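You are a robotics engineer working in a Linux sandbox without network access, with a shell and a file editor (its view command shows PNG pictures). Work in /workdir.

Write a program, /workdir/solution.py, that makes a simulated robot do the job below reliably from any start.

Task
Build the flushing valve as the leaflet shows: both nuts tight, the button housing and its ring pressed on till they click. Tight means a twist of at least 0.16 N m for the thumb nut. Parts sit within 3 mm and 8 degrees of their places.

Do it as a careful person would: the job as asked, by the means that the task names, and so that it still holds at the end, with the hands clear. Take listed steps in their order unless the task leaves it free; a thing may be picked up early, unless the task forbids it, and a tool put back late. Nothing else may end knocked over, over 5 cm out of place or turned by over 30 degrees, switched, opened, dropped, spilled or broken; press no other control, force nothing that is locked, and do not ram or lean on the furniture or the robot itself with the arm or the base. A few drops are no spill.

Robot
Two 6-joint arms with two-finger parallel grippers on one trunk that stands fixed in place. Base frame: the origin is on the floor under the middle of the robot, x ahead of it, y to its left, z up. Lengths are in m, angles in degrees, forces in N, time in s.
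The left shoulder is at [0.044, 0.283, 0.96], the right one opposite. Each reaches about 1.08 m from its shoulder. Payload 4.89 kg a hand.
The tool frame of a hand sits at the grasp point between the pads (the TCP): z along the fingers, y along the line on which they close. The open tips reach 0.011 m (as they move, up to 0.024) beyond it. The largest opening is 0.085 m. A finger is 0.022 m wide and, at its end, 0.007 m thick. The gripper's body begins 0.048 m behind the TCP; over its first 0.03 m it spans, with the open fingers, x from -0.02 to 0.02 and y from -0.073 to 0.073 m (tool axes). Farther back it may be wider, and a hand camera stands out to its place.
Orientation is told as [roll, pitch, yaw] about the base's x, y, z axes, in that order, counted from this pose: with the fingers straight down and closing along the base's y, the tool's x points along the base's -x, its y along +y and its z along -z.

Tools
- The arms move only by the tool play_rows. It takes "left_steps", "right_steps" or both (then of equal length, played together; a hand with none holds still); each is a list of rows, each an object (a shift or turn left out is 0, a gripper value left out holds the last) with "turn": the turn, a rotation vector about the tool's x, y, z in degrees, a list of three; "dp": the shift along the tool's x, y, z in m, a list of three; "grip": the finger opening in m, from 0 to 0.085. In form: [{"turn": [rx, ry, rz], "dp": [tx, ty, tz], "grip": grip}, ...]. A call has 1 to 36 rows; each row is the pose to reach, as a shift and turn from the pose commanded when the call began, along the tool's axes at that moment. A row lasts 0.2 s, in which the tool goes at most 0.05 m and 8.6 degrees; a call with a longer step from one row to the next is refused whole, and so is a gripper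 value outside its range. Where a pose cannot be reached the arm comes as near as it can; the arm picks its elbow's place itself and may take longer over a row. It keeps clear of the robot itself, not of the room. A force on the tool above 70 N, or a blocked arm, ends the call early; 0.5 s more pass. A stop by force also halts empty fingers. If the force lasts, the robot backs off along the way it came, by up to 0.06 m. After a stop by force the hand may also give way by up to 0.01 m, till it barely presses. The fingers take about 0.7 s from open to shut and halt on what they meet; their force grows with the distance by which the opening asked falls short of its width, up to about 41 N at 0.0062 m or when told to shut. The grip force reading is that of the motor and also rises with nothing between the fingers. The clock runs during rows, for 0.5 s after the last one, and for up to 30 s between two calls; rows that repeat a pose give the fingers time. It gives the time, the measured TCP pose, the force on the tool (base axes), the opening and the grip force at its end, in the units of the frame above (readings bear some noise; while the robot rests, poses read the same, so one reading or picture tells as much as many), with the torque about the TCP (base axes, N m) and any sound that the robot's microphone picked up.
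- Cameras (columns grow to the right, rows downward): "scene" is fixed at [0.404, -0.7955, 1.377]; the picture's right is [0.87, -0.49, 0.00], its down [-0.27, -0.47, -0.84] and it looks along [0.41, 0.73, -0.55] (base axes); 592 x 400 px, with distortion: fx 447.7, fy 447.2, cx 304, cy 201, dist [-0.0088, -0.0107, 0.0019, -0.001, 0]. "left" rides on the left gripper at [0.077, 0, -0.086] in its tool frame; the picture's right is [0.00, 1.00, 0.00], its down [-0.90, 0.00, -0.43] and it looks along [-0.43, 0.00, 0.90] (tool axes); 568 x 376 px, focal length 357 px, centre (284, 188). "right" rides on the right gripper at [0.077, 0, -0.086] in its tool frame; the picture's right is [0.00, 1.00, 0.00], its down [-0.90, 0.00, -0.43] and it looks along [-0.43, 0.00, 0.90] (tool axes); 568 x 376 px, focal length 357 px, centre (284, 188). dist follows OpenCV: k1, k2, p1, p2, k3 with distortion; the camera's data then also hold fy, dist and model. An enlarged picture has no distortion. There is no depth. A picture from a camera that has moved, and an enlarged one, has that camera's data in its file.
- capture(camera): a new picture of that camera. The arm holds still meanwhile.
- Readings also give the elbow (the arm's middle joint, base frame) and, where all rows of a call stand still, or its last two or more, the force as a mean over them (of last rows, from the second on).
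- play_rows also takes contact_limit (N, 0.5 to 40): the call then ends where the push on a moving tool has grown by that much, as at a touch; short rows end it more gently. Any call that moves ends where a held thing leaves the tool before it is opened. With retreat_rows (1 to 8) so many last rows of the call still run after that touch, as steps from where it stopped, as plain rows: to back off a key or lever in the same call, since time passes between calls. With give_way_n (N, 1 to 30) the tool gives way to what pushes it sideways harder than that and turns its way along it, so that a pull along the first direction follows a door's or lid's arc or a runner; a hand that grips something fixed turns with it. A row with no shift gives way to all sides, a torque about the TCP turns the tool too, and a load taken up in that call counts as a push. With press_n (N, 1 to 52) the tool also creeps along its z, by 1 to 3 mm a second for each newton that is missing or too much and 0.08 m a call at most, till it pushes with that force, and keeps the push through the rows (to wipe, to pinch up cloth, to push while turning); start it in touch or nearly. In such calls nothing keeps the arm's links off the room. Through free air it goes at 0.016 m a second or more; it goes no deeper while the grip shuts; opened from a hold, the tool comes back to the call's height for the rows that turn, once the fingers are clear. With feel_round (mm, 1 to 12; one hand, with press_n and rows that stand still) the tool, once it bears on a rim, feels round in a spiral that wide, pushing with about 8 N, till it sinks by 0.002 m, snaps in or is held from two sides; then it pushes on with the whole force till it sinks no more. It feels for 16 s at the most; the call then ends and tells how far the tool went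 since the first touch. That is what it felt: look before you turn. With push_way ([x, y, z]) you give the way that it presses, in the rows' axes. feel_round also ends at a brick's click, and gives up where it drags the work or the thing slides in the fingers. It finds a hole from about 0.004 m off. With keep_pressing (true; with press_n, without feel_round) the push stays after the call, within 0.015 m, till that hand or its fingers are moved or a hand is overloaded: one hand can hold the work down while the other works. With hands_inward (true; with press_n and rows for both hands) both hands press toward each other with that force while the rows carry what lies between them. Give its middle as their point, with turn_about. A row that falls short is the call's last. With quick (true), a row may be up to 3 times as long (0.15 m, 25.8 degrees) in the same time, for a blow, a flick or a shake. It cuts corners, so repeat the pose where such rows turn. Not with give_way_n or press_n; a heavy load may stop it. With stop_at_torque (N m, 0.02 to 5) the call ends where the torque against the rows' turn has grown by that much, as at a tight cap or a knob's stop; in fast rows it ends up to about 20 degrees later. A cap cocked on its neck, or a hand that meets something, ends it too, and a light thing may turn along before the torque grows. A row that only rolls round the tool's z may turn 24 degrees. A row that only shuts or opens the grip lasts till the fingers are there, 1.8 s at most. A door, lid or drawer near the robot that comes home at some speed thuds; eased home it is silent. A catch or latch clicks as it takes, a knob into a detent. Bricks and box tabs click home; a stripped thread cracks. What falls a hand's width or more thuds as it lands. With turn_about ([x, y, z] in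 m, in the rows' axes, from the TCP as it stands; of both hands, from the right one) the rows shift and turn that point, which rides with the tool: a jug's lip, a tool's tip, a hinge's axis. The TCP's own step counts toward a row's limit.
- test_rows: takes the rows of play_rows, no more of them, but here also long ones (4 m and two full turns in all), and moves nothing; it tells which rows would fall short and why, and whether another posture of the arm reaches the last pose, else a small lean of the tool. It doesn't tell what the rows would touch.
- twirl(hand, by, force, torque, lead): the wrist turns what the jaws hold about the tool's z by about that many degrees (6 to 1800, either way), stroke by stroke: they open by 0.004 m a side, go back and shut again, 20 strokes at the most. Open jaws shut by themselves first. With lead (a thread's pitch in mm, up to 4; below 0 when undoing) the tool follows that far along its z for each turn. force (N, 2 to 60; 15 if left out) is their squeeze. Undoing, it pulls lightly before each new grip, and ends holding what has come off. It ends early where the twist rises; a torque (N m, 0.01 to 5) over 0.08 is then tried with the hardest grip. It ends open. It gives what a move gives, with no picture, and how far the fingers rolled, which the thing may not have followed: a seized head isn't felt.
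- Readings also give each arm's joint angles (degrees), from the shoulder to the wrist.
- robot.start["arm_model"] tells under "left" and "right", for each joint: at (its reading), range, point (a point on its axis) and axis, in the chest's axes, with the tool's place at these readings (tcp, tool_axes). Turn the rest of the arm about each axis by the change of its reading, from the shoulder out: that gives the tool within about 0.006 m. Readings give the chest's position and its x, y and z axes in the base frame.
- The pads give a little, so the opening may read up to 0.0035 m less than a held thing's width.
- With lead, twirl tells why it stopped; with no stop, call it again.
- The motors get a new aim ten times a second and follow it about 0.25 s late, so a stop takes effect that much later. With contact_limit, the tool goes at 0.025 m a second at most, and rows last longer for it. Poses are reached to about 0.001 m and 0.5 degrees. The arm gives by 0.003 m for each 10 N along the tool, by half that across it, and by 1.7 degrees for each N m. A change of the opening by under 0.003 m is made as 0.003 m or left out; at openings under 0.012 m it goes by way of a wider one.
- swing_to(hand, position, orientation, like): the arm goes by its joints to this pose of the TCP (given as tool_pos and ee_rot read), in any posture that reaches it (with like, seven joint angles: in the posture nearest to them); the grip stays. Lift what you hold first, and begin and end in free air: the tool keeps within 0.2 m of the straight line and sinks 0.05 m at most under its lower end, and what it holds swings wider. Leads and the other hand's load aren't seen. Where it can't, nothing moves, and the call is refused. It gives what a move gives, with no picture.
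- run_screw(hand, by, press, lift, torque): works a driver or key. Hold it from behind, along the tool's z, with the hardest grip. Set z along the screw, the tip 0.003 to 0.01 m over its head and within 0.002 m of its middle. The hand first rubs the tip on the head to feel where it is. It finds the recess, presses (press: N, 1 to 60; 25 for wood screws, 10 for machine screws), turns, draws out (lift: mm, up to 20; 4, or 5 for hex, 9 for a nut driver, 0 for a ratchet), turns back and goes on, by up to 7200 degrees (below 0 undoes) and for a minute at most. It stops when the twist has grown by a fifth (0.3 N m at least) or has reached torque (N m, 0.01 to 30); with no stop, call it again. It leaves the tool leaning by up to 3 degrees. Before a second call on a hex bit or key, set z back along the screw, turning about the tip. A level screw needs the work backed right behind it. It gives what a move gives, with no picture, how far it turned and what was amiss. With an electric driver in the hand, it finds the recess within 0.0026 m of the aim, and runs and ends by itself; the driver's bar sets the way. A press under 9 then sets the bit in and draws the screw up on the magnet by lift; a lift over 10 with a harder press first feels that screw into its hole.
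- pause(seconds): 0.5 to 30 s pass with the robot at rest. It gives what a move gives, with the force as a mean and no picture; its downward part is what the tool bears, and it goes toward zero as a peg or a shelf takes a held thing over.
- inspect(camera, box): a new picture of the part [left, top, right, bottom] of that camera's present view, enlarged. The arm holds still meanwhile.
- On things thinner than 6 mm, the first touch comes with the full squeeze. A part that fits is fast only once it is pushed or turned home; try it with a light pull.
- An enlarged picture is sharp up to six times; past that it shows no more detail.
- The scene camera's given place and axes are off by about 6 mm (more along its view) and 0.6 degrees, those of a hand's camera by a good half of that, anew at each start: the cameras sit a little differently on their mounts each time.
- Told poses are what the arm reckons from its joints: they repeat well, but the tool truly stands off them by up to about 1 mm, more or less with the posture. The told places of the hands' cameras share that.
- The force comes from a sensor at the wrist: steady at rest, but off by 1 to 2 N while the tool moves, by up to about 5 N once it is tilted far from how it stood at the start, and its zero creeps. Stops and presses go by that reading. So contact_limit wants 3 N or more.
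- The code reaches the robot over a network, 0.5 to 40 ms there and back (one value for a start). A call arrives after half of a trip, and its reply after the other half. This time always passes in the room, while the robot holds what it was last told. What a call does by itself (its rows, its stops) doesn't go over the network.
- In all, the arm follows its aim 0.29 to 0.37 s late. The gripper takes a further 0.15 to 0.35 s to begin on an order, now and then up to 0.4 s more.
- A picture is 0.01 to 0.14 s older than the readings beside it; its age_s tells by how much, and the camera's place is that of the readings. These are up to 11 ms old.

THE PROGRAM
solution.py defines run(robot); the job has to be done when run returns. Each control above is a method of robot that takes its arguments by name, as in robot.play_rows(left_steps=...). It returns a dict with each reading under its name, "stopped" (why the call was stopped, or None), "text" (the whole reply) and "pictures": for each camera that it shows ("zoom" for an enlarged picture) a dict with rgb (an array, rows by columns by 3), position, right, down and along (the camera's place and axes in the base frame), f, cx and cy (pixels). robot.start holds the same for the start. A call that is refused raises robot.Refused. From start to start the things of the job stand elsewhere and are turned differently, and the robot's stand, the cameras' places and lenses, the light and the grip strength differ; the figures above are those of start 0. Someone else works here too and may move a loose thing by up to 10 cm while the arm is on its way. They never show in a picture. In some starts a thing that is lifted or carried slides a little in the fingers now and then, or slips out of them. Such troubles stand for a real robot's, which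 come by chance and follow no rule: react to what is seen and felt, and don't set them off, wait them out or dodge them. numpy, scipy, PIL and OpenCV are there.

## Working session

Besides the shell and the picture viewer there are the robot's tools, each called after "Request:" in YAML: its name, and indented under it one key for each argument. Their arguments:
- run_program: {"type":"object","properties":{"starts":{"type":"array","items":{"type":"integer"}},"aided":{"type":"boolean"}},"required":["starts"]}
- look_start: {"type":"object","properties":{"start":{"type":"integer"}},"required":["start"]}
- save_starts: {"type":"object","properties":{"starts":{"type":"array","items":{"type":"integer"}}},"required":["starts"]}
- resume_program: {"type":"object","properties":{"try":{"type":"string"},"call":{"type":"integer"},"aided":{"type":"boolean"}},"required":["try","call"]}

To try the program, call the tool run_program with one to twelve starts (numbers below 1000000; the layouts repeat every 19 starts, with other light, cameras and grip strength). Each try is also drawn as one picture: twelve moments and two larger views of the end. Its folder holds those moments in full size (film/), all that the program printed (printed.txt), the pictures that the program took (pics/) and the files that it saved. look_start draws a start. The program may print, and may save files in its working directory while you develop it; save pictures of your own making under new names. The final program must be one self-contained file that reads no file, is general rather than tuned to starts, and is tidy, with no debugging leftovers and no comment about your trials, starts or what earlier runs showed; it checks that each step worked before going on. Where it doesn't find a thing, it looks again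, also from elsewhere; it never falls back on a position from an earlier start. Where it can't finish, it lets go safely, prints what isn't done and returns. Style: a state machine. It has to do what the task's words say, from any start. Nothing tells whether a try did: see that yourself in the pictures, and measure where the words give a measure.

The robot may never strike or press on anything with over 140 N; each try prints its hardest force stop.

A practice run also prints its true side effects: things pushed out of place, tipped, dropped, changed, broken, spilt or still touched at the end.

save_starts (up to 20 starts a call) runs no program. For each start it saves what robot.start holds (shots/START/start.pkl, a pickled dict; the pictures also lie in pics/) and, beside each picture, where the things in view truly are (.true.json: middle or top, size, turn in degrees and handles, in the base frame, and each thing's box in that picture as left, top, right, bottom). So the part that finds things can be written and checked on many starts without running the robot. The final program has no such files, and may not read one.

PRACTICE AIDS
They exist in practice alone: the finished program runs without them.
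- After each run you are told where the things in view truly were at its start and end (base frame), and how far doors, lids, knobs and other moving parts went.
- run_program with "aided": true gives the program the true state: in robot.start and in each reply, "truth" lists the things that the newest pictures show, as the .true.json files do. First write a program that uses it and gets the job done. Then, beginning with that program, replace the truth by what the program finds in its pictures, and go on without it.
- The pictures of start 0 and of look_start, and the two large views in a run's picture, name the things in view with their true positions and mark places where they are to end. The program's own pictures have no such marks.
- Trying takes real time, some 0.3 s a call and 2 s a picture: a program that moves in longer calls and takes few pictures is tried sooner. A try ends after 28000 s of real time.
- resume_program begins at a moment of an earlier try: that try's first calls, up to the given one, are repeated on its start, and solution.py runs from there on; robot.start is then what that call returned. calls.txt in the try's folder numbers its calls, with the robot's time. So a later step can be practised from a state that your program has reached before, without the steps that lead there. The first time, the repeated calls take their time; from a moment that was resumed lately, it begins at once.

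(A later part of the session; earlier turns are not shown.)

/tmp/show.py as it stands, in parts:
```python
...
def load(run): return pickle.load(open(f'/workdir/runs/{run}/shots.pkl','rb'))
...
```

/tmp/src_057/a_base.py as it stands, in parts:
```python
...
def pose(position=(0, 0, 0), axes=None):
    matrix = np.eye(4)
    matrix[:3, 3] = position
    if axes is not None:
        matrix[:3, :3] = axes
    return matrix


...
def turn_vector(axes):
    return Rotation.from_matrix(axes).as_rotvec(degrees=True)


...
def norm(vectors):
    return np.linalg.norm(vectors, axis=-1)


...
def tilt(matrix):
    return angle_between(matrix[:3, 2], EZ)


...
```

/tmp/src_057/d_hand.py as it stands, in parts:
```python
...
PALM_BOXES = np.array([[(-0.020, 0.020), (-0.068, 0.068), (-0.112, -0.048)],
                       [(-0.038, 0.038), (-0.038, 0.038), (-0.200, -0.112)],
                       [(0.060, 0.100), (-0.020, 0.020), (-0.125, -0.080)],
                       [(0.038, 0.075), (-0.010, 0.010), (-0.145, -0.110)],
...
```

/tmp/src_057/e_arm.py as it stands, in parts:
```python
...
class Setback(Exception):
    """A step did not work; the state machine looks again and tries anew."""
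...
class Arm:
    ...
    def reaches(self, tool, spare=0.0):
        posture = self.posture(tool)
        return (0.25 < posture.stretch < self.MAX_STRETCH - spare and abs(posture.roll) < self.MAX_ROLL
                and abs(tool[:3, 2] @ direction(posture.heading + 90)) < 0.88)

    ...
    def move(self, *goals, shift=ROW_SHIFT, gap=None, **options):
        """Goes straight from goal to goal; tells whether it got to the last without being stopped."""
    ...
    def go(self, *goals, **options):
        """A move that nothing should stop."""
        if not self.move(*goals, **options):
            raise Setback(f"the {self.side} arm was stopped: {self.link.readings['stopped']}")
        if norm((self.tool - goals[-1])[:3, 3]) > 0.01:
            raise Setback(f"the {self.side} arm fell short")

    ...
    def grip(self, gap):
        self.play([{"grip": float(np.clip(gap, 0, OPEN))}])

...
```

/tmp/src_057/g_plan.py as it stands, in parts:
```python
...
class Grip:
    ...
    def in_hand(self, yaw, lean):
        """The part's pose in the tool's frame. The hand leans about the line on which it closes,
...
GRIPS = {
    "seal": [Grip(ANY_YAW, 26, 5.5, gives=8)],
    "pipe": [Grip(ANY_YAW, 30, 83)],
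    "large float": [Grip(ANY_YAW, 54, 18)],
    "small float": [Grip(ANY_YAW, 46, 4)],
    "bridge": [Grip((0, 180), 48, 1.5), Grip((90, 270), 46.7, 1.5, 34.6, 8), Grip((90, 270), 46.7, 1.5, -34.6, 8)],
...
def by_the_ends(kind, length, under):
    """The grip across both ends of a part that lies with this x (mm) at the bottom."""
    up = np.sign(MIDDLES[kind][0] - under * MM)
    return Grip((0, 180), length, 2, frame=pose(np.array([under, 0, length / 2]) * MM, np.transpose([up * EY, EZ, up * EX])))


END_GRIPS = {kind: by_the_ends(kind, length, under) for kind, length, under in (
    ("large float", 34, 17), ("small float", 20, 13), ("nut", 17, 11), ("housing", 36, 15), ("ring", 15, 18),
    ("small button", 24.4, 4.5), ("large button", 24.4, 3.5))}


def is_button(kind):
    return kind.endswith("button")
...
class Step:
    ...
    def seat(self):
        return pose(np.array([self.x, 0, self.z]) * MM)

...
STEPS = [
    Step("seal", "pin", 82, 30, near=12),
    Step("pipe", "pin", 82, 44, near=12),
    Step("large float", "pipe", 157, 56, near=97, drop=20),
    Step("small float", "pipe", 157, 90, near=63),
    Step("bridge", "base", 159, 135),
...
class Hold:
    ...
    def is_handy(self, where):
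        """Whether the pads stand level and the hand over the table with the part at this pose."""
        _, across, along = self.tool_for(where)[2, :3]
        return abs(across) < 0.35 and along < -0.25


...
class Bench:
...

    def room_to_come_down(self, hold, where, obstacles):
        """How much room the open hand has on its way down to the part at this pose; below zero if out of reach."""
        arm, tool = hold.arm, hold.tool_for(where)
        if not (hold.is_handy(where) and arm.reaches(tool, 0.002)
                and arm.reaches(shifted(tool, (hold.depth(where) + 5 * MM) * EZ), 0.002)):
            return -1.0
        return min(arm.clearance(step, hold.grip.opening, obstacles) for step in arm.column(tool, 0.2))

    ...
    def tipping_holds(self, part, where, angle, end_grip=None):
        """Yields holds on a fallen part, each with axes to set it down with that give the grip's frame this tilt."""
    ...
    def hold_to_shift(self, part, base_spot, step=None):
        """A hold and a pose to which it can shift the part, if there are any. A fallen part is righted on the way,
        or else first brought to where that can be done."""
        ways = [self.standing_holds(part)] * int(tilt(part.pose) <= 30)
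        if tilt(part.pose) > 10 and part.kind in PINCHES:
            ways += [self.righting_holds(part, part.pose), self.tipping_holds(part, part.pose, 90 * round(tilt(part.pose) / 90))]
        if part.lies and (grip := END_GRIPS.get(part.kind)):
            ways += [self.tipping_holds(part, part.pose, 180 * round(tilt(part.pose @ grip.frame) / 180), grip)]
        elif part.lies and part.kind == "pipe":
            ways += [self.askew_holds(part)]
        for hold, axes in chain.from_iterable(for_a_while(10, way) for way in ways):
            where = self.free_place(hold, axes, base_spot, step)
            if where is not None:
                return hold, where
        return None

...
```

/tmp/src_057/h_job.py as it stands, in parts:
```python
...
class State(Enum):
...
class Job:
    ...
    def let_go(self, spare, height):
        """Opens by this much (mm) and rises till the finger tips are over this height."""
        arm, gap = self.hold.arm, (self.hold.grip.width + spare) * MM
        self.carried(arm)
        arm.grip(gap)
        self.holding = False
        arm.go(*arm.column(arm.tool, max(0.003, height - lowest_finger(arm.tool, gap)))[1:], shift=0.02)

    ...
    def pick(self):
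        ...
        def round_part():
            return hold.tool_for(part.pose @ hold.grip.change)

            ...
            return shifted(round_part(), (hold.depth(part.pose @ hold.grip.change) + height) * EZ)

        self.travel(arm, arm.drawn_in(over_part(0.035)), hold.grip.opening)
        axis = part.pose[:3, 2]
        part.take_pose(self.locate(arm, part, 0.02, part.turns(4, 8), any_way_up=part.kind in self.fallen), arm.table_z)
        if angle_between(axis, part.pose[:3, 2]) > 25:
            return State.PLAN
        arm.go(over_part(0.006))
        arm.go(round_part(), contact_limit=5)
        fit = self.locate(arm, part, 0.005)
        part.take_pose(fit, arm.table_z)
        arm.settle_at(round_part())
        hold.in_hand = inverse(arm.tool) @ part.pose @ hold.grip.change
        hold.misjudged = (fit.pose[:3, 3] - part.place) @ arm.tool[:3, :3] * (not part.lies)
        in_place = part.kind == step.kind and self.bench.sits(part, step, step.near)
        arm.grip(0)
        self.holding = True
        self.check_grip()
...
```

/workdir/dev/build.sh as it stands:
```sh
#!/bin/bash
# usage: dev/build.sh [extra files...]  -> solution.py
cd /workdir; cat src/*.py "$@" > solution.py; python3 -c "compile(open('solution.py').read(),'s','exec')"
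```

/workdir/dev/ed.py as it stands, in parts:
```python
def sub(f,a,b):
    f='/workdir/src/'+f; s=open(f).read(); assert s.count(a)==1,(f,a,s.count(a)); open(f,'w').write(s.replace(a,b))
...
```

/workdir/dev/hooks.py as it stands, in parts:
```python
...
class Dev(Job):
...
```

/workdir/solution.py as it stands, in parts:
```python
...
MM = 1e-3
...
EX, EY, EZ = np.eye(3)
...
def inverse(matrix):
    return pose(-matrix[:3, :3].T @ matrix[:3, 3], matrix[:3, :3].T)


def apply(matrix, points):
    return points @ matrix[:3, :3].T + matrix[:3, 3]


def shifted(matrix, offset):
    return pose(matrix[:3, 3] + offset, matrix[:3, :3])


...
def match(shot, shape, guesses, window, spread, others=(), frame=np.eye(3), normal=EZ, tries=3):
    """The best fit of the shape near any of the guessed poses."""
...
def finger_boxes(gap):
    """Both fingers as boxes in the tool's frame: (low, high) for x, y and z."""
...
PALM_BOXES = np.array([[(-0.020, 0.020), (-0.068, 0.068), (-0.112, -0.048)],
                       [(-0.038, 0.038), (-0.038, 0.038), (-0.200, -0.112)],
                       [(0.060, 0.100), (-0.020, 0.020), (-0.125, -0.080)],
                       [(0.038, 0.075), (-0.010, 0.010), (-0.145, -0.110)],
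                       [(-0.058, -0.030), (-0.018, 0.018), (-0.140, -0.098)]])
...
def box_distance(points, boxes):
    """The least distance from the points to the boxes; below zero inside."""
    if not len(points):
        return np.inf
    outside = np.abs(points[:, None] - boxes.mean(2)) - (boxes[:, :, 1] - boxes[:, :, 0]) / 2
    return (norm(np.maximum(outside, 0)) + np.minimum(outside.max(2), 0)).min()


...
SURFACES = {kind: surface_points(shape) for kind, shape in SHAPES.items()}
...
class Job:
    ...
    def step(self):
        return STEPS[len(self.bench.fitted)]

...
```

```bash
cd /workdir && sed -n '/def hold_to_fit/,/def standing_holds/p' src/g_plan.py; sed -n '/^class Bench/,/@property/p' src/g_plan.py; cat > /tmp/y.py <<'P'
import sys; exec(open('/workdir/solution.py').read())
def room(step,yaw,boxes):
    g=GRIPS[step.kind][0]; ih=g.in_hand(yaw,0); i=STEPS.index(step)
    obst=np.vstack([SURFACES['base']]+[apply(s.seat,SURFACES[s.kind]) for s in STEPS[:i]])
    tool=shifted(step.seat@inverse(ih),step.drop*MM*EZ)
    return box_distance(apply(inverse(tool),obst),np.vstack([finger_boxes((g.width+8)*MM),boxes]))/MM
new=PALM_BOXES.copy(); new[4]=[(-0.058,-0.020),(-0.018,0.018),(-0.140,-0.078)]
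for s in STEPS[:4]:
    for b in (PALM_BOXES,new): print(s.kind,[round(room(s,y,b),1) for y in range(0,181,15)])
P
python3 /tmp/y.py
```

```text
    def hold_to_fit(self, part, where, base_spot, step=None):
        """An upright hold by which an arm that builds can take the part and carry it to this step's seat;
        without a step, one that it can use however far the valve has grown."""
        if tilt(where) > 30:
            return None
        obstacles = self.obstacles(but=[part])
        if step is None:
            valve = apply(shifted(self.base.pose, base_spot - self.base.place), FINISHED_VALVE)
            obstacles = np.vstack([self.obstacles(but=[part, *self.valve]), valve])
        holds = self.holds(part, where, self.builders(base_spot), GRIPS[part.kind][0], 0, obstacles)
        return next((hold for hold in for_a_while(2, holds) if step is None or self.way_in(hold, step)), None)

    def standing_holds(self, part):
class Bench:
    BUILD_RADIUS, PICK_RADIUS = 0.834, 0.90
    LEANS = (0, 15, 30, 45, 60)
    SWING_LENGTH = 0.135

    def __init__(self, arms):
        self.arms = arms
        self.table = None
        self.base, self.loose, self.fitted = None, [], []

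    @property
seal [np.float64(0.6), np.float64(0.6), np.float64(0.8), np.float64(5.1), np.float64(-4.5), np.float64(-15.1), np.float64(-20.0), np.float64(-15.4), np.float64(-4.3), np.float64(4.8), np.float64(0.9), np.float64(0.6), np.float64(0.6)]
seal [np.float64(-16.9), np.float64(-10.2), np.float64(0.5), np.float64(5.1), np.float64(-4.5), np.float64(-15.1), np.float64(-20.0), np.float64(-15.4), np.float64(-4.3), np.float64(4.8), np.float64(0.6), np.float64(-10.4), np.float64(-17.0)]
pipe [np.float64(29.3), np.float64(23.7), np.float64(19.1), np.float64(13.3), np.float64(8.8), np.float64(4.0), np.float64(4.5), np.float64(4.0), np.float64(8.8), np.float64(13.3), np.float64(19.2), np.float64(23.8), np.float64(29.3)]
pipe [np.float64(29.3), np.float64(23.7), np.float64(19.1), np.float64(13.3), np.float64(8.8), np.float64(4.0), np.float64(4.5), np.float64(4.0), np.float64(8.8), np.float64(13.3), np.float64(19.2), np.float64(23.8), np.float64(29.3)]
large float [np.float64(5.4), np.float64(5.4), np.float64(5.4), np.float64(5.4), np.float64(-1.2), np.float64(-10.4), np.float64(-14.5), np.float64(-10.2), np.float64(-1.2), np.float64(5.4), np.float64(5.4), np.float64(5.4), np.float64(5.4)]
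large float [np.float64(5.4), np.float64(5.4), np.float64(5.4), np.float64(5.4), np.float64(-1.2), np.float64(-10.4), np.float64(-14.5), np.float64(-10.2), np.float64(-1.2), np.float64(5.4), np.float64(5.4), np.float64(5.4), np.float64(5.4)]
small float [np.float64(5.7), np.float64(5.7), np.float64(5.7), np.float64(5.7), np.float64(-1.5), np.float64(-10.4), np.float64(-16.1), np.float64(-10.2), np.float64(-1.5), np.float64(5.7), np.float64(5.8), np.float64(5.7), np.float64(5.7)]
small float [np.float64(5.7), np.float64(5.7), np.float64(5.7), np.float64(5.7), np.float64(-1.5), np.float64(-10.4), np.float64(-16.1), np.float64(-10.2), np.float64(-1.5), np.float64(5.7), np.float64(5.8), np.float64(5.7), np.float64(5.7)]
```

```bash
cd /workdir && PYTHONPATH=dev python3 - <<'P'
from ed import *
sub('d_hand.py','''                       [(-0.038, 0.038), (-0.038, 0.038), (-0.200, -0.112)],
''','''                       [(-0.039, 0.039), (-0.018, 0.018), (-0.112, -0.078)],
                       [(-0.038, 0.038), (-0.038, 0.038), (-0.200, -0.112)],
''')
sub('g_plan.py','''        self.base, self.loose, self.fitted = None, [], []
''','''        self.base, self.loose, self.fitted = None, [], []
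        self.barred = []
''')
sub('g_plan.py','''    def room_to_come_down(self, hold, where, obstacles):
''','''    def is_barred(self, tool):
        """Whether the hand has twice met something on its way down to about this pose."""
        offs = [inverse(tool) @ other for other in self.barred]
        return sum(norm(off[:3, 3]) < 0.015 and norm(turn_vector(off[:3, :3])) < 20 for off in offs) >= 2

    def room_to_come_down(self, hold, where, obstacles):
''')
sub('g_plan.py','''        if not (hold.is_handy(where) and arm.reaches(tool, 0.002)
''','''        if not (hold.is_handy(where) and not self.is_barred(tool) and arm.reaches(tool, 0.002)
''')
sub('h_job.py','''        arm.go(round_part(), contact_limit=5)
''','''        if not arm.move(round_part(), contact_limit=5):
            self.bench.barred.append(round_part())
            raise Setback(f"the hand met something on its way down to the {part.kind}")
''')
sub('h_job.py','''        arm.grip(gap)
        self.holding = False
''','''        arm.grip(gap)
        self.holding, self.bench.barred = False, []
''')
P
grep -n "def norm\|^norm" -A2 src/a_base.py; grep -n PALM_BOXES src/*.py | cut -c1-150; dev/build.sh; dev/dry.sh | cut -c1-200; ls shots | head -3
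```

```text
67:def norm(vectors):
68-    return np.linalg.norm(vectors, axis=-1)
69-
src/d_hand.py:35:PALM_BOXES = np.array([[(-0.020, 0.020), (-0.068, 0.068), (-0.112, -0.048)],
src/e_arm.py:104:        boxes = np.vstack([finger_boxes(gap), PALM_BOXES])
src/e_arm.py:110:                   apply(tool, box_corners(PALM_BOXES))[:, 2].min() - self.table_z,
src/g_plan.py:297:                if (hold.is_handy(there) and apply(tool, box_corners(PALM_BOXES))[:, 2].min() > TABLE_Z + 6 * MM
src/h_job.py:86:        hanging = np.vstack([load, box_corners(np.vstack([finger_boxes(gap), PALM_BOXES]))])
0 n=12; cal l0.86; pipe:l0 g0 t0>0 17cm; large float:l0 g0 t0>0 27cm; drag l45 [-16. -15.]; cal l0.77; cal r0.82 1.5s
1 n=12; cal r0.80; small float:r15 g0 t0>0 7cm; large button:r15 g0 t0>0 29cm; cal l0.95; seal:l0 g0 t0>0 20cm 0.8s
2 n=12; cal r0.97; seal:r0 g0 t0>0 25cm; large button:r0 g0 t0>0 9cm; drag r60 [-22.  -2.]; cal r0.75; cal l0.82 1.6s
3 n=12; cal l0.93; pipe:l15 g0 t0>0 16cm; large float:l0 g0 t0>0 17cm; cal r0.82; bridge:r15 g0 t0>0 33cm; small button:r15 g0 t0>0 6cm; housing:r15 g0 t0>0 17cm 0.5s
4 n=12; cal l1.04; small float:l0 g0 t0>0 8cm; drag l60 [-19.  11.]; cal l0.82; cal r0.81 1.4s
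5 n=12; cal r0.86; drag r60 [-5. -0.]; cal r0.81; large float:r15 g0 t0>0 7cm 1.7s
6 n=12; cal r0.84; pipe:r0 g0 t0>0 28cm; small button:r0 g0 t0>0 12cm; drag r60 [-9.  6.]; cal l0.82; large button:l30 g0 t0>0 13cm; cal r0.79 2.5s
7 n=12; cal l0.97; small float:l0 g0 t0>0 22cm; cal r0.91; nut:r0 g0 t0>0 7cm; drag r60 [-14.   7.]; cal l0.82; pipe:l15 g0 t0>0 5cm; cal r0.82 2.0s
8 n=12; cal l0.91; small button:l0 g0 t0>0 14cm; cal r0.94; nut:r0 g0 t0>0 6cm; drag r60 [-13.  -3.]; cal l0.82; pipe:l15 g0 t0>0 4cm; cal r0.82; bridge:r15 g0 t0>0 20cm 1.9s
9 n=12; cal r0.84; drag r60 [-1. -1.]; cal l1.00; pipe:l45 g0 t0>0 24cm; cal r0.82 2.0s
10 n=12; cal l0.85; pipe:l30 g0 t0>0 22cm; small float:l0 g0 t0>0 14cm; cal r0.71; seal:r45 g0 t0>0 29cm 1.0s
11 n=12; cal l0.89; small button:l0 g0 t0>0 22cm; drag l60 [-14.   1.]; cal l0.77; cal r0.82 2.1s
12 n=12; cal r0.79; bridge:r30 g1 t0>0 11cm; small button:r30 g0 t0>0 16cm; cal l0.76; seal:l15 g0 t0>0 9cm 0.4s
13 n=12; cal l0.90; large button:l0 g0 t0>0 10cm; cal r0.81; drag r60 [-6.  6.]; bridge:r15 g0 t0>0 5cm; cal l0.82; nut:l30 g0 t0>0 14cm; nut:r45 g0 t0>0 18cm 2.6s
14 n=12; cal l0.92; drag l60 [-17.   3.]; cal r0.82; small button:r15 g0 t0>0 5cm; cal l0.75 2.3s
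15 n=12; cal l0.84; drag l60 [-3.  0.]; cal l0.81; pipe:l30 g0 t0>0 14cm; bridge:l45 g1 t0>0 31cm; cal r0.94; housing:r0 g0 t0>0 6cm 2.5s
16 n=12; cal r0.89; small float:r0 g0 t0>0 11cm; drag r60 [-7. -2.]; cal l0.96; pipe:l0 g0 t0>0 15cm; cal r0.82; bridge:r0 g2 t0>0 6cm 1.5s
17 n=12; cal l1.05; seal:l0 g0 t0>0 12cm; pipe:l15 g0 t0>0 6cm; cal r0.92; drag r60 [-18.  16.]; cal l0.81; nut:l15 g0 t0>0 14cm; cal r0.81 1.2s
18 n=12; cal r0.93; drag r60 [-9. -9.]; cal l0.94; large float:l0 g0 t0>0 18cm; cal r0.81; small button:r0 g0 t0>0 5cm 1.7s
0
1
10
```

Request:
save_starts:
  starts: [126]

```text
shots/126: start.pkl, pics/000_scene.true.json, pics/000_right.true.json, pics/000_left.true.json
```

```bash
cd /workdir && cat > /tmp/x.py <<'P'

def run(robot):
    st=_pk.load(open('/workdir/shots/126/start.pkl','rb'))
    robot.start={**st,**{k:v for k,v in robot.start.items() if k!='pictures'}}
    _JOB[0]=job=Dev(robot); job.fallen={'small button'}
    try: job.run()
    finally: _pk.dump(_SHOTS,open('shots.pkl','wb')); _pk.dump(_KEPT,open('kept.pkl','wb'))
P
dev/build.sh dev/truth.py dev/hooks.py /tmp/x.py
```

```text
(no output)
```

Request:
resume_program:
  try: "057_start126"
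  call: 228

```text
start 126: the program ran to its end; ended at 1628 s after 693 calls; force stops 0; side effects: none; picture: runs/060_start126/film.png
truly, at the start (base frame, m): flushing valve base middle [0.71, 0.022, 0.819], turned 4.0 degrees; valve seal middle [0.925, 0.075, 0.747], turned -145.0 degrees; overflow pipe middle [0.841, -0.022, 0.796], turned 118.0 degrees; large float middle [0.811, 0.195, 0.757], turned -95.0 degrees; small float middle [0.677, 0.158, 0.75], turned -37.0 degrees; valve bridge middle [0.994, -0.13, 0.745], turned 88.0 degrees; large button middle [0.782, -0.231, 0.752], turned -45.0 degrees; small button middle [0.937, -0.028, 0.752], turned -27.0 degrees; thumb nut middle [0.721, -0.137, 0.748], turned -160.0 degrees; thumb nut middle [0.73, -0.264, 0.748], turned 176.0 degrees; button housing middle [0.912, -0.381, 0.758], turned -86.0 degrees; button ring middle [0.95, -0.271, 0.747], turned 36.0 degrees
truly, at the end (base frame, m): flushing valve base middle [0.71, 0.02, 0.819], turned 1.0 degrees; valve seal middle [0.71, 0.019, 0.777], turned 152.0 degrees; overflow pipe middle [0.709, 0.02, 0.84], turned 118.0 degrees; large float middle [0.708, 0.02, 0.813], turned -126.0 degrees; small float middle [0.709, 0.02, 0.84], turned -50.0 degrees; valve bridge middle [0.709, 0.02, 0.88], turned -179.0 degrees; large button middle [0.701, 0.021, 0.923], turned -1.0 degrees; small button middle [0.721, 0.021, 0.923], turned 1.0 degrees; thumb nut middle [0.755, 0.02, 0.893], turned 129.0 degrees; thumb nut middle [0.665, 0.019, 0.893], turned 119.0 degrees; button housing middle [0.709, 0.02, 0.903], turned -55.0 degrees; button ring middle [0.709, 0.02, 0.919], turned 34.0 degrees
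pick: the small button is not in the fingers
set_down: the small button is not in the fingers
```

```bash
cd /workdir && dev/build.sh; d=$(ls -d runs/*_start126 | tail -1); grep -e "->\|SETBACK\|found" $d/log.txt | cut -c1-150 | head -30
```

```text
[ 325.3 #0]     -> SURVEY None None 0.0s
[ 386.2 #49]     found [('small button', array([887., -56., 760.]), 89)]
[ 386.2 #49]     -> CALIBRATE ('small button', 'right', 90) [ 0.865 -0.089] 1.1s
[ 433.6 #80]     -> PICK ('small button', 'right', 90) [ 0.865 -0.089] 0.7s
[ 447.1 #90]   SETBACK the small button is not in the fingers
[ 452.0 #92]     -> SURVEY None [ 0.865 -0.089] 0.0s
[ 514.1 #139]     found [('small button', array([867., -49., 760.]), 90)]
[ 514.1 #139]     -> PICK ('small button', 'right', 80) [ 0.868 -0.088] 0.9s
[ 540.2 #155]   SETBACK the small button is not in the fingers
[ 545.1 #157]     -> SURVEY None [ 0.868 -0.088] 0.0s
[ 605.0 #202]     found [('small button', array([ 883., -146.,  764.]), 179)]
[ 605.0 #202]     -> PICK ('small button', 'right', 154) [ 0.868 -0.472] 1.0s
[ 642.8 #222]     -> SURVEY ('small button', 'right', 156) [ 0.868 -0.472] 0.0s
[ 708.7 #271]     found [('small button', array([ 865., -472.,  761.]), 91)]
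[ 708.7 #271]     -> PICK ('small button', 'right', 56) [ 0.838 -0.487] 0.6s
[ 738.7 #291]     -> CALIBRATE ('seal', 'left', 15) [0.87 0.08] 0.4s
[ 794.5 #325]     -> PICK ('seal', 'left', 15) [0.87 0.08] 0.5s
[ 820.5 #344]     -> PICK ('seal', 'left', 0) None 0.3s
[ 863.7 #375]     -> PICK ('pipe', 'right', 0) None 0.1s
[ 908.1 #405]     -> PICK ('large float', 'left', 0) None 0.1s
[ 953.5 #436]     -> PICK ('small float', 'left', 0) None 0.1s
[ 991.5 #465]     -> PICK ('bridge', 'right', 0) None 0.0s
[1030.5 #492]     -> PICK ('nut', 'right', 0) None 0.2s
[1237.8 #527]     -> PICK ('nut', 'right', 0) None 0.2s
[1445.8 #560]     -> PICK ('housing', 'right', 0) None 0.1s
[1489.4 #591]     -> PICK ('small button', 'right', 0) None 0.0s
[1525.8 #620]     -> PICK ('large button', 'right', 0) None 0.0s
[1560.5 #648]     -> PICK ('ring', 'right', 0) None 0.1s
[1619.1 #689]     -> FINISH None None 0.0s
```

```bash
cd /workdir; grep -c "_LOG" solution.py; awk '/#80\]/,/#90\]/' runs/060_start126/log.txt | cut -c1-140 | tail -9; echo ...; sed -n '/#139\] PICK/,/#155\] RECOVER/p' runs/060_start126/log.txt | cut -c1-140 | tail -10; echo; python3 - <<'P'
import glob,re
for f in sorted(glob.glob('/workdir/runs/0[3-6]*/log.txt')):
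    L=[l.split('] ',1)[-1].strip() for l in open(f)]
    for i,l in enumerate(L):
        m=re.match(r"-> PICK \('small button', '\w+', (\d+)\)",l)
        if m and int(m.group(1))>50:
            j=next((k for k in range(i+1,len(L)) if L[k].startswith(('PLAN','RECOVER'))),len(L)-1)
            g=[x.split(' force')[0][5:] for x in L[i:j] if x.startswith('grip ')]
            print(f.split('/')[-2],m.group(1),g,'LOST' if L[j].startswith('RECOVER') else 'ok')
P
```

```text
0
[ 433.6 #80]     fit103 base sup 0.86 c 0.77 d [-2.1  0.3 -0.3] r [ 0.1  0.1 -0. ] at [708.9  20.6 738.1]
[ 433.6 #80]     mount 9 [-0.47  2.26 -1.69] [ 0.04 -0.17  0.28] base [710.   22.  740.3] [-5.e-04  4.e-04  1.e+00] miss 0.33
[ 433.6 #80] PLAN 
[ 433.6 #80]     -> PICK ('small button', 'right', 90) [ 0.865 -0.089] 0.7s
[ 433.6 #80] PICK small button right
[ 440.6 #83]     fit104 small button sup 1.00 c 0.98 d [-0.6 -7.4  0. ] r [0.9 0.6 7.8] at [888.  -62.3 759.8]
[ 442.8 #86]     fit105 small button sup 1.00 c 0.98 d [ 0.3  0.6 -0.3] r [0.5 0.  0.4] at [888.1 -61.9 759.8]
[ 447.1 #90]     play_rows {} stopped= the held thing left the tool; the commanded pose is now the measured o [] F [2.0, 0.3, 1.2] T [-0.08,
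...
[ 530.9 #150]     grip 39.3 of 38.5 force 46.2
[ 532.7 #151]     grip 39.3 of 38.5 force 45.5
[ 532.7 #151] SET_DOWN small button right
[ 537.5 #153]     grip 39.3 of 38.5 force 45.5
[ 537.5 #154]     fit189 small button sup 0.87 c 0.69 d [-3.2  0.6 -0.6] r [-0.4 -0.8  3. ] at [865.5 -87.8 800.3]
[ 537.5 #154]     in hand change [-1.03  3.08  0.69] [ 0.2  0.5 -3.1] bias [-0. -0.  0.]
[ 540.2 #155]     play_rows {'contact_limit': 4} stopped= the held thing left the tool; the commanded pose is now the measured o [] F [1.5, 
[ 540.2 #155]     grip 0.0 of 38.5 force 37.4
[ 540.2 #155]   SETBACK the small button is not in the fingers
[ 540.2 #155] RECOVER small button right

046_start75 95 ['15.6 of 38.5'] LOST
046_start75 55 ['38.8 of 38.5', '38.8 of 38.5', '38.8 of 38.5'] ok
060_start126 90 ['0.0 of 24.4'] LOST
060_start126 80 ['39.3 of 38.5', '39.3 of 38.5', '39.3 of 38.5', '0.0 of 38.5'] LOST
060_start126 154 ['38.7 of 38.5', '38.7 of 38.5', '38.7 of 38.5'] ok
060_start126 56 ['38.7 of 38.5', '38.7 of 38.5', '38.7 of 38.5'] ok
```

```bash
cd /workdir && PYTHONPATH=dev python3 - <<'P'
from ed import *
sub('g_plan.py','''    ("small button", 24.4, 4.5), ("large button", 24.4, 3.5))}
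''','''    ("small button", 24.4, 4.5), ("large button", 24.4, 3.5))}
# For a button that lies on its round back.
BACK_GRIPS = {kind: by_the_ends(kind, 24.4, under) for kind, under in (("small button", 20), ("large button", -20))}
''')
sub('g_plan.py','''        if part.lies and (grip := END_GRIPS.get(part.kind)):
            ways += [self.tipping_holds(part, part.pose, 180 * round(tilt(part.pose @ grip.frame) / 180), grip)]
''','''        if part.lies and (grip := END_GRIPS.get(part.kind)):
            if tilt(part.pose @ grip.frame) > 90:
                grip = BACK_GRIPS.get(part.kind, grip)
            ways += [self.tipping_holds(part, part.pose, 180 * round(tilt(part.pose @ grip.frame) / 180), grip)]
''')
P
sed -n '1p;306,310p' runs/060_start126/calls.txt; cat > /tmp/x.py <<'P'

FROM=('060_start126',80)
def body(job,state):
    job.run()
_cf=Dev.count_as_fitted
def _cf2(self,part):
    _cf(self,part); return State.FINISH
Dev.count_as_fitted=_cf2
P
dev/build.sh dev/truth.py dev/hooks.py dev/resume.py /tmp/x.py
```

```text
1 2.8 s play_rows
306 432.6 s play_rows
307 433.6 s pause
308 433.7 s inspect
309 439.6 s play_rows
310 440.6 s pause
```

Request:
resume_program:
  try: "060_start126"
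  call: 308

```text
start 126: the program ran to its end; ended at 759 s after 221 calls; force stops 0; side effects: none; picture: runs/061_start126/film.png
truly, at the start (base frame, m): flushing valve base middle [0.71, 0.022, 0.819], turned 4.0 degrees; valve seal middle [0.925, 0.075, 0.747], turned -145.0 degrees; overflow pipe middle [0.841, -0.022, 0.796], turned 118.0 degrees; large float middle [0.811, 0.195, 0.757], turned -95.0 degrees; small float middle [0.677, 0.158, 0.75], turned -37.0 degrees; valve bridge middle [0.994, -0.13, 0.745], turned 88.0 degrees; large button middle [0.782, -0.231, 0.752], turned -45.0 degrees; small button middle [0.937, -0.028, 0.752], turned -27.0 degrees; thumb nut middle [0.721, -0.137, 0.748], turned -160.0 degrees; thumb nut middle [0.73, -0.264, 0.748], turned 176.0 degrees; button housing middle [0.912, -0.381, 0.758], turned -86.0 degrees; button ring middle [0.95, -0.271, 0.747], turned 36.0 degrees
truly, at the end (base frame, m): flushing valve base middle [0.71, 0.022, 0.819], turned 4.0 degrees; valve seal middle [0.71, 0.022, 0.777], turned -158.0 degrees; overflow pipe middle [0.841, -0.022, 0.796], turned 118.0 degrees; large float middle [0.811, 0.195, 0.757], turned -95.0 degrees; small float middle [0.677, 0.158, 0.75], turned -37.0 degrees; valve bridge middle [0.796, -0.354, 0.745], turned 118.0 degrees; large button middle [0.782, -0.231, 0.752], turned -45.0 degrees; small button middle [0.84, -0.13, 0.752], turned -6.0 degrees; thumb nut middle [0.721, -0.137, 0.748], turned -160.0 degrees; thumb nut middle [0.73, -0.264, 0.748], turned 176.0 degrees; button housing middle [0.912, -0.381, 0.758], turned -86.0 degrees; button ring middle [0.95, -0.271, 0.747], turned 36.0 degrees
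set_down: the left arm was stopped: stopped in row 4 (left hand): the held thing left the tool; the commanded pose is now the measured one
Not done: pipe, large float, small float, bridge, nut, nut, housing, small button, large button, ring
```

```bash
cd /workdir && dev/build.sh; d=$(ls -d runs/*_start126 | tail -1); grep -e "->\|SETBACK\|found\|grip \|in hand" $d/log.txt | cut -c1-130 | head -24
```

```text
[ 433.6 #80]     -> PICK ('small button', 'right', 90) [ 0.865 -0.119] 1.0s
[ 454.4 #92]     grip 24.0 of 24.4 force 45.8
[ 455.9 #93]     grip 24.0 of 24.4 force 45.3
[ 459.5 #95]     grip 24.0 of 24.4 force 45.8
[ 459.5 #96]     in hand change [-1.25  0.56  0.16] [-0.   0.3  0.6] bias [-0.  0.  0.]
[ 467.8 #100]     -> SURVEY ('small button', 'right', 90) [ 0.865 -0.119] 0.0s
[ 530.7 #148]     found [('small button', array([ 863., -112.,  760.]), 89)]
[ 530.7 #148]     -> PICK ('small button', 'right', 54) [ 0.828 -0.129] 0.5s
[ 547.8 #159]     grip 38.7 of 38.5 force 45.4
[ 549.4 #160]     grip 38.7 of 38.5 force 45.1
[ 555.2 #162]     grip 38.7 of 38.5 force 45.5
[ 555.2 #163]     in hand change [-0.33  0.22  0.3 ] [ 0.  -0.3 -0.2] bias [-0.  0.  0.]
[ 563.1 #168]     -> CALIBRATE ('seal', 'left', 15) [0.87 0.08] 0.5s
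[ 621.3 #202]     -> PICK ('seal', 'left', 15) [0.87 0.08] 0.5s
[ 634.6 #212]     grip 24.0 of 26 force 46.4
[ 636.1 #213]     grip 24.0 of 26 force 46.0
[ 637.5 #214]   SETBACK the left arm was stopped: stopped in row 4 (left hand): the held thing left the tool; the commanded pose i
[ 641.8 #216]     -> SURVEY None [0.87 0.08] 0.0s
[ 699.6 #263]     found [('seal', array([889.,  79., 740.]), 0), ('small button', array([ 827., -128.,  740.]), 0)]
[ 699.6 #263]     -> PICK ('seal', 'left', 0) None 0.6s
[ 720.4 #276]     grip 23.2 of 26 force 46.6
[ 721.9 #277]     grip 23.5 of 26 force 46.1
[ 726.2 #279]     grip 23.2 of 26 force 45.8
[ 726.2 #280]     in hand change [ 0.19 -0.11  0.14] [ 0.   0.3 -0. ] bias [-0.3  0.   0.5]
```

```bash
cd /workdir && dev/build.sh && grep -c "_LOG\|pickle" solution.py; awk 'length>130' solution.py | wc -l; rm -rf /tmp/src_062 && cp -r src /tmp/src_062 && cp solution.py dev/final_062.py
```

```text
0
0
```

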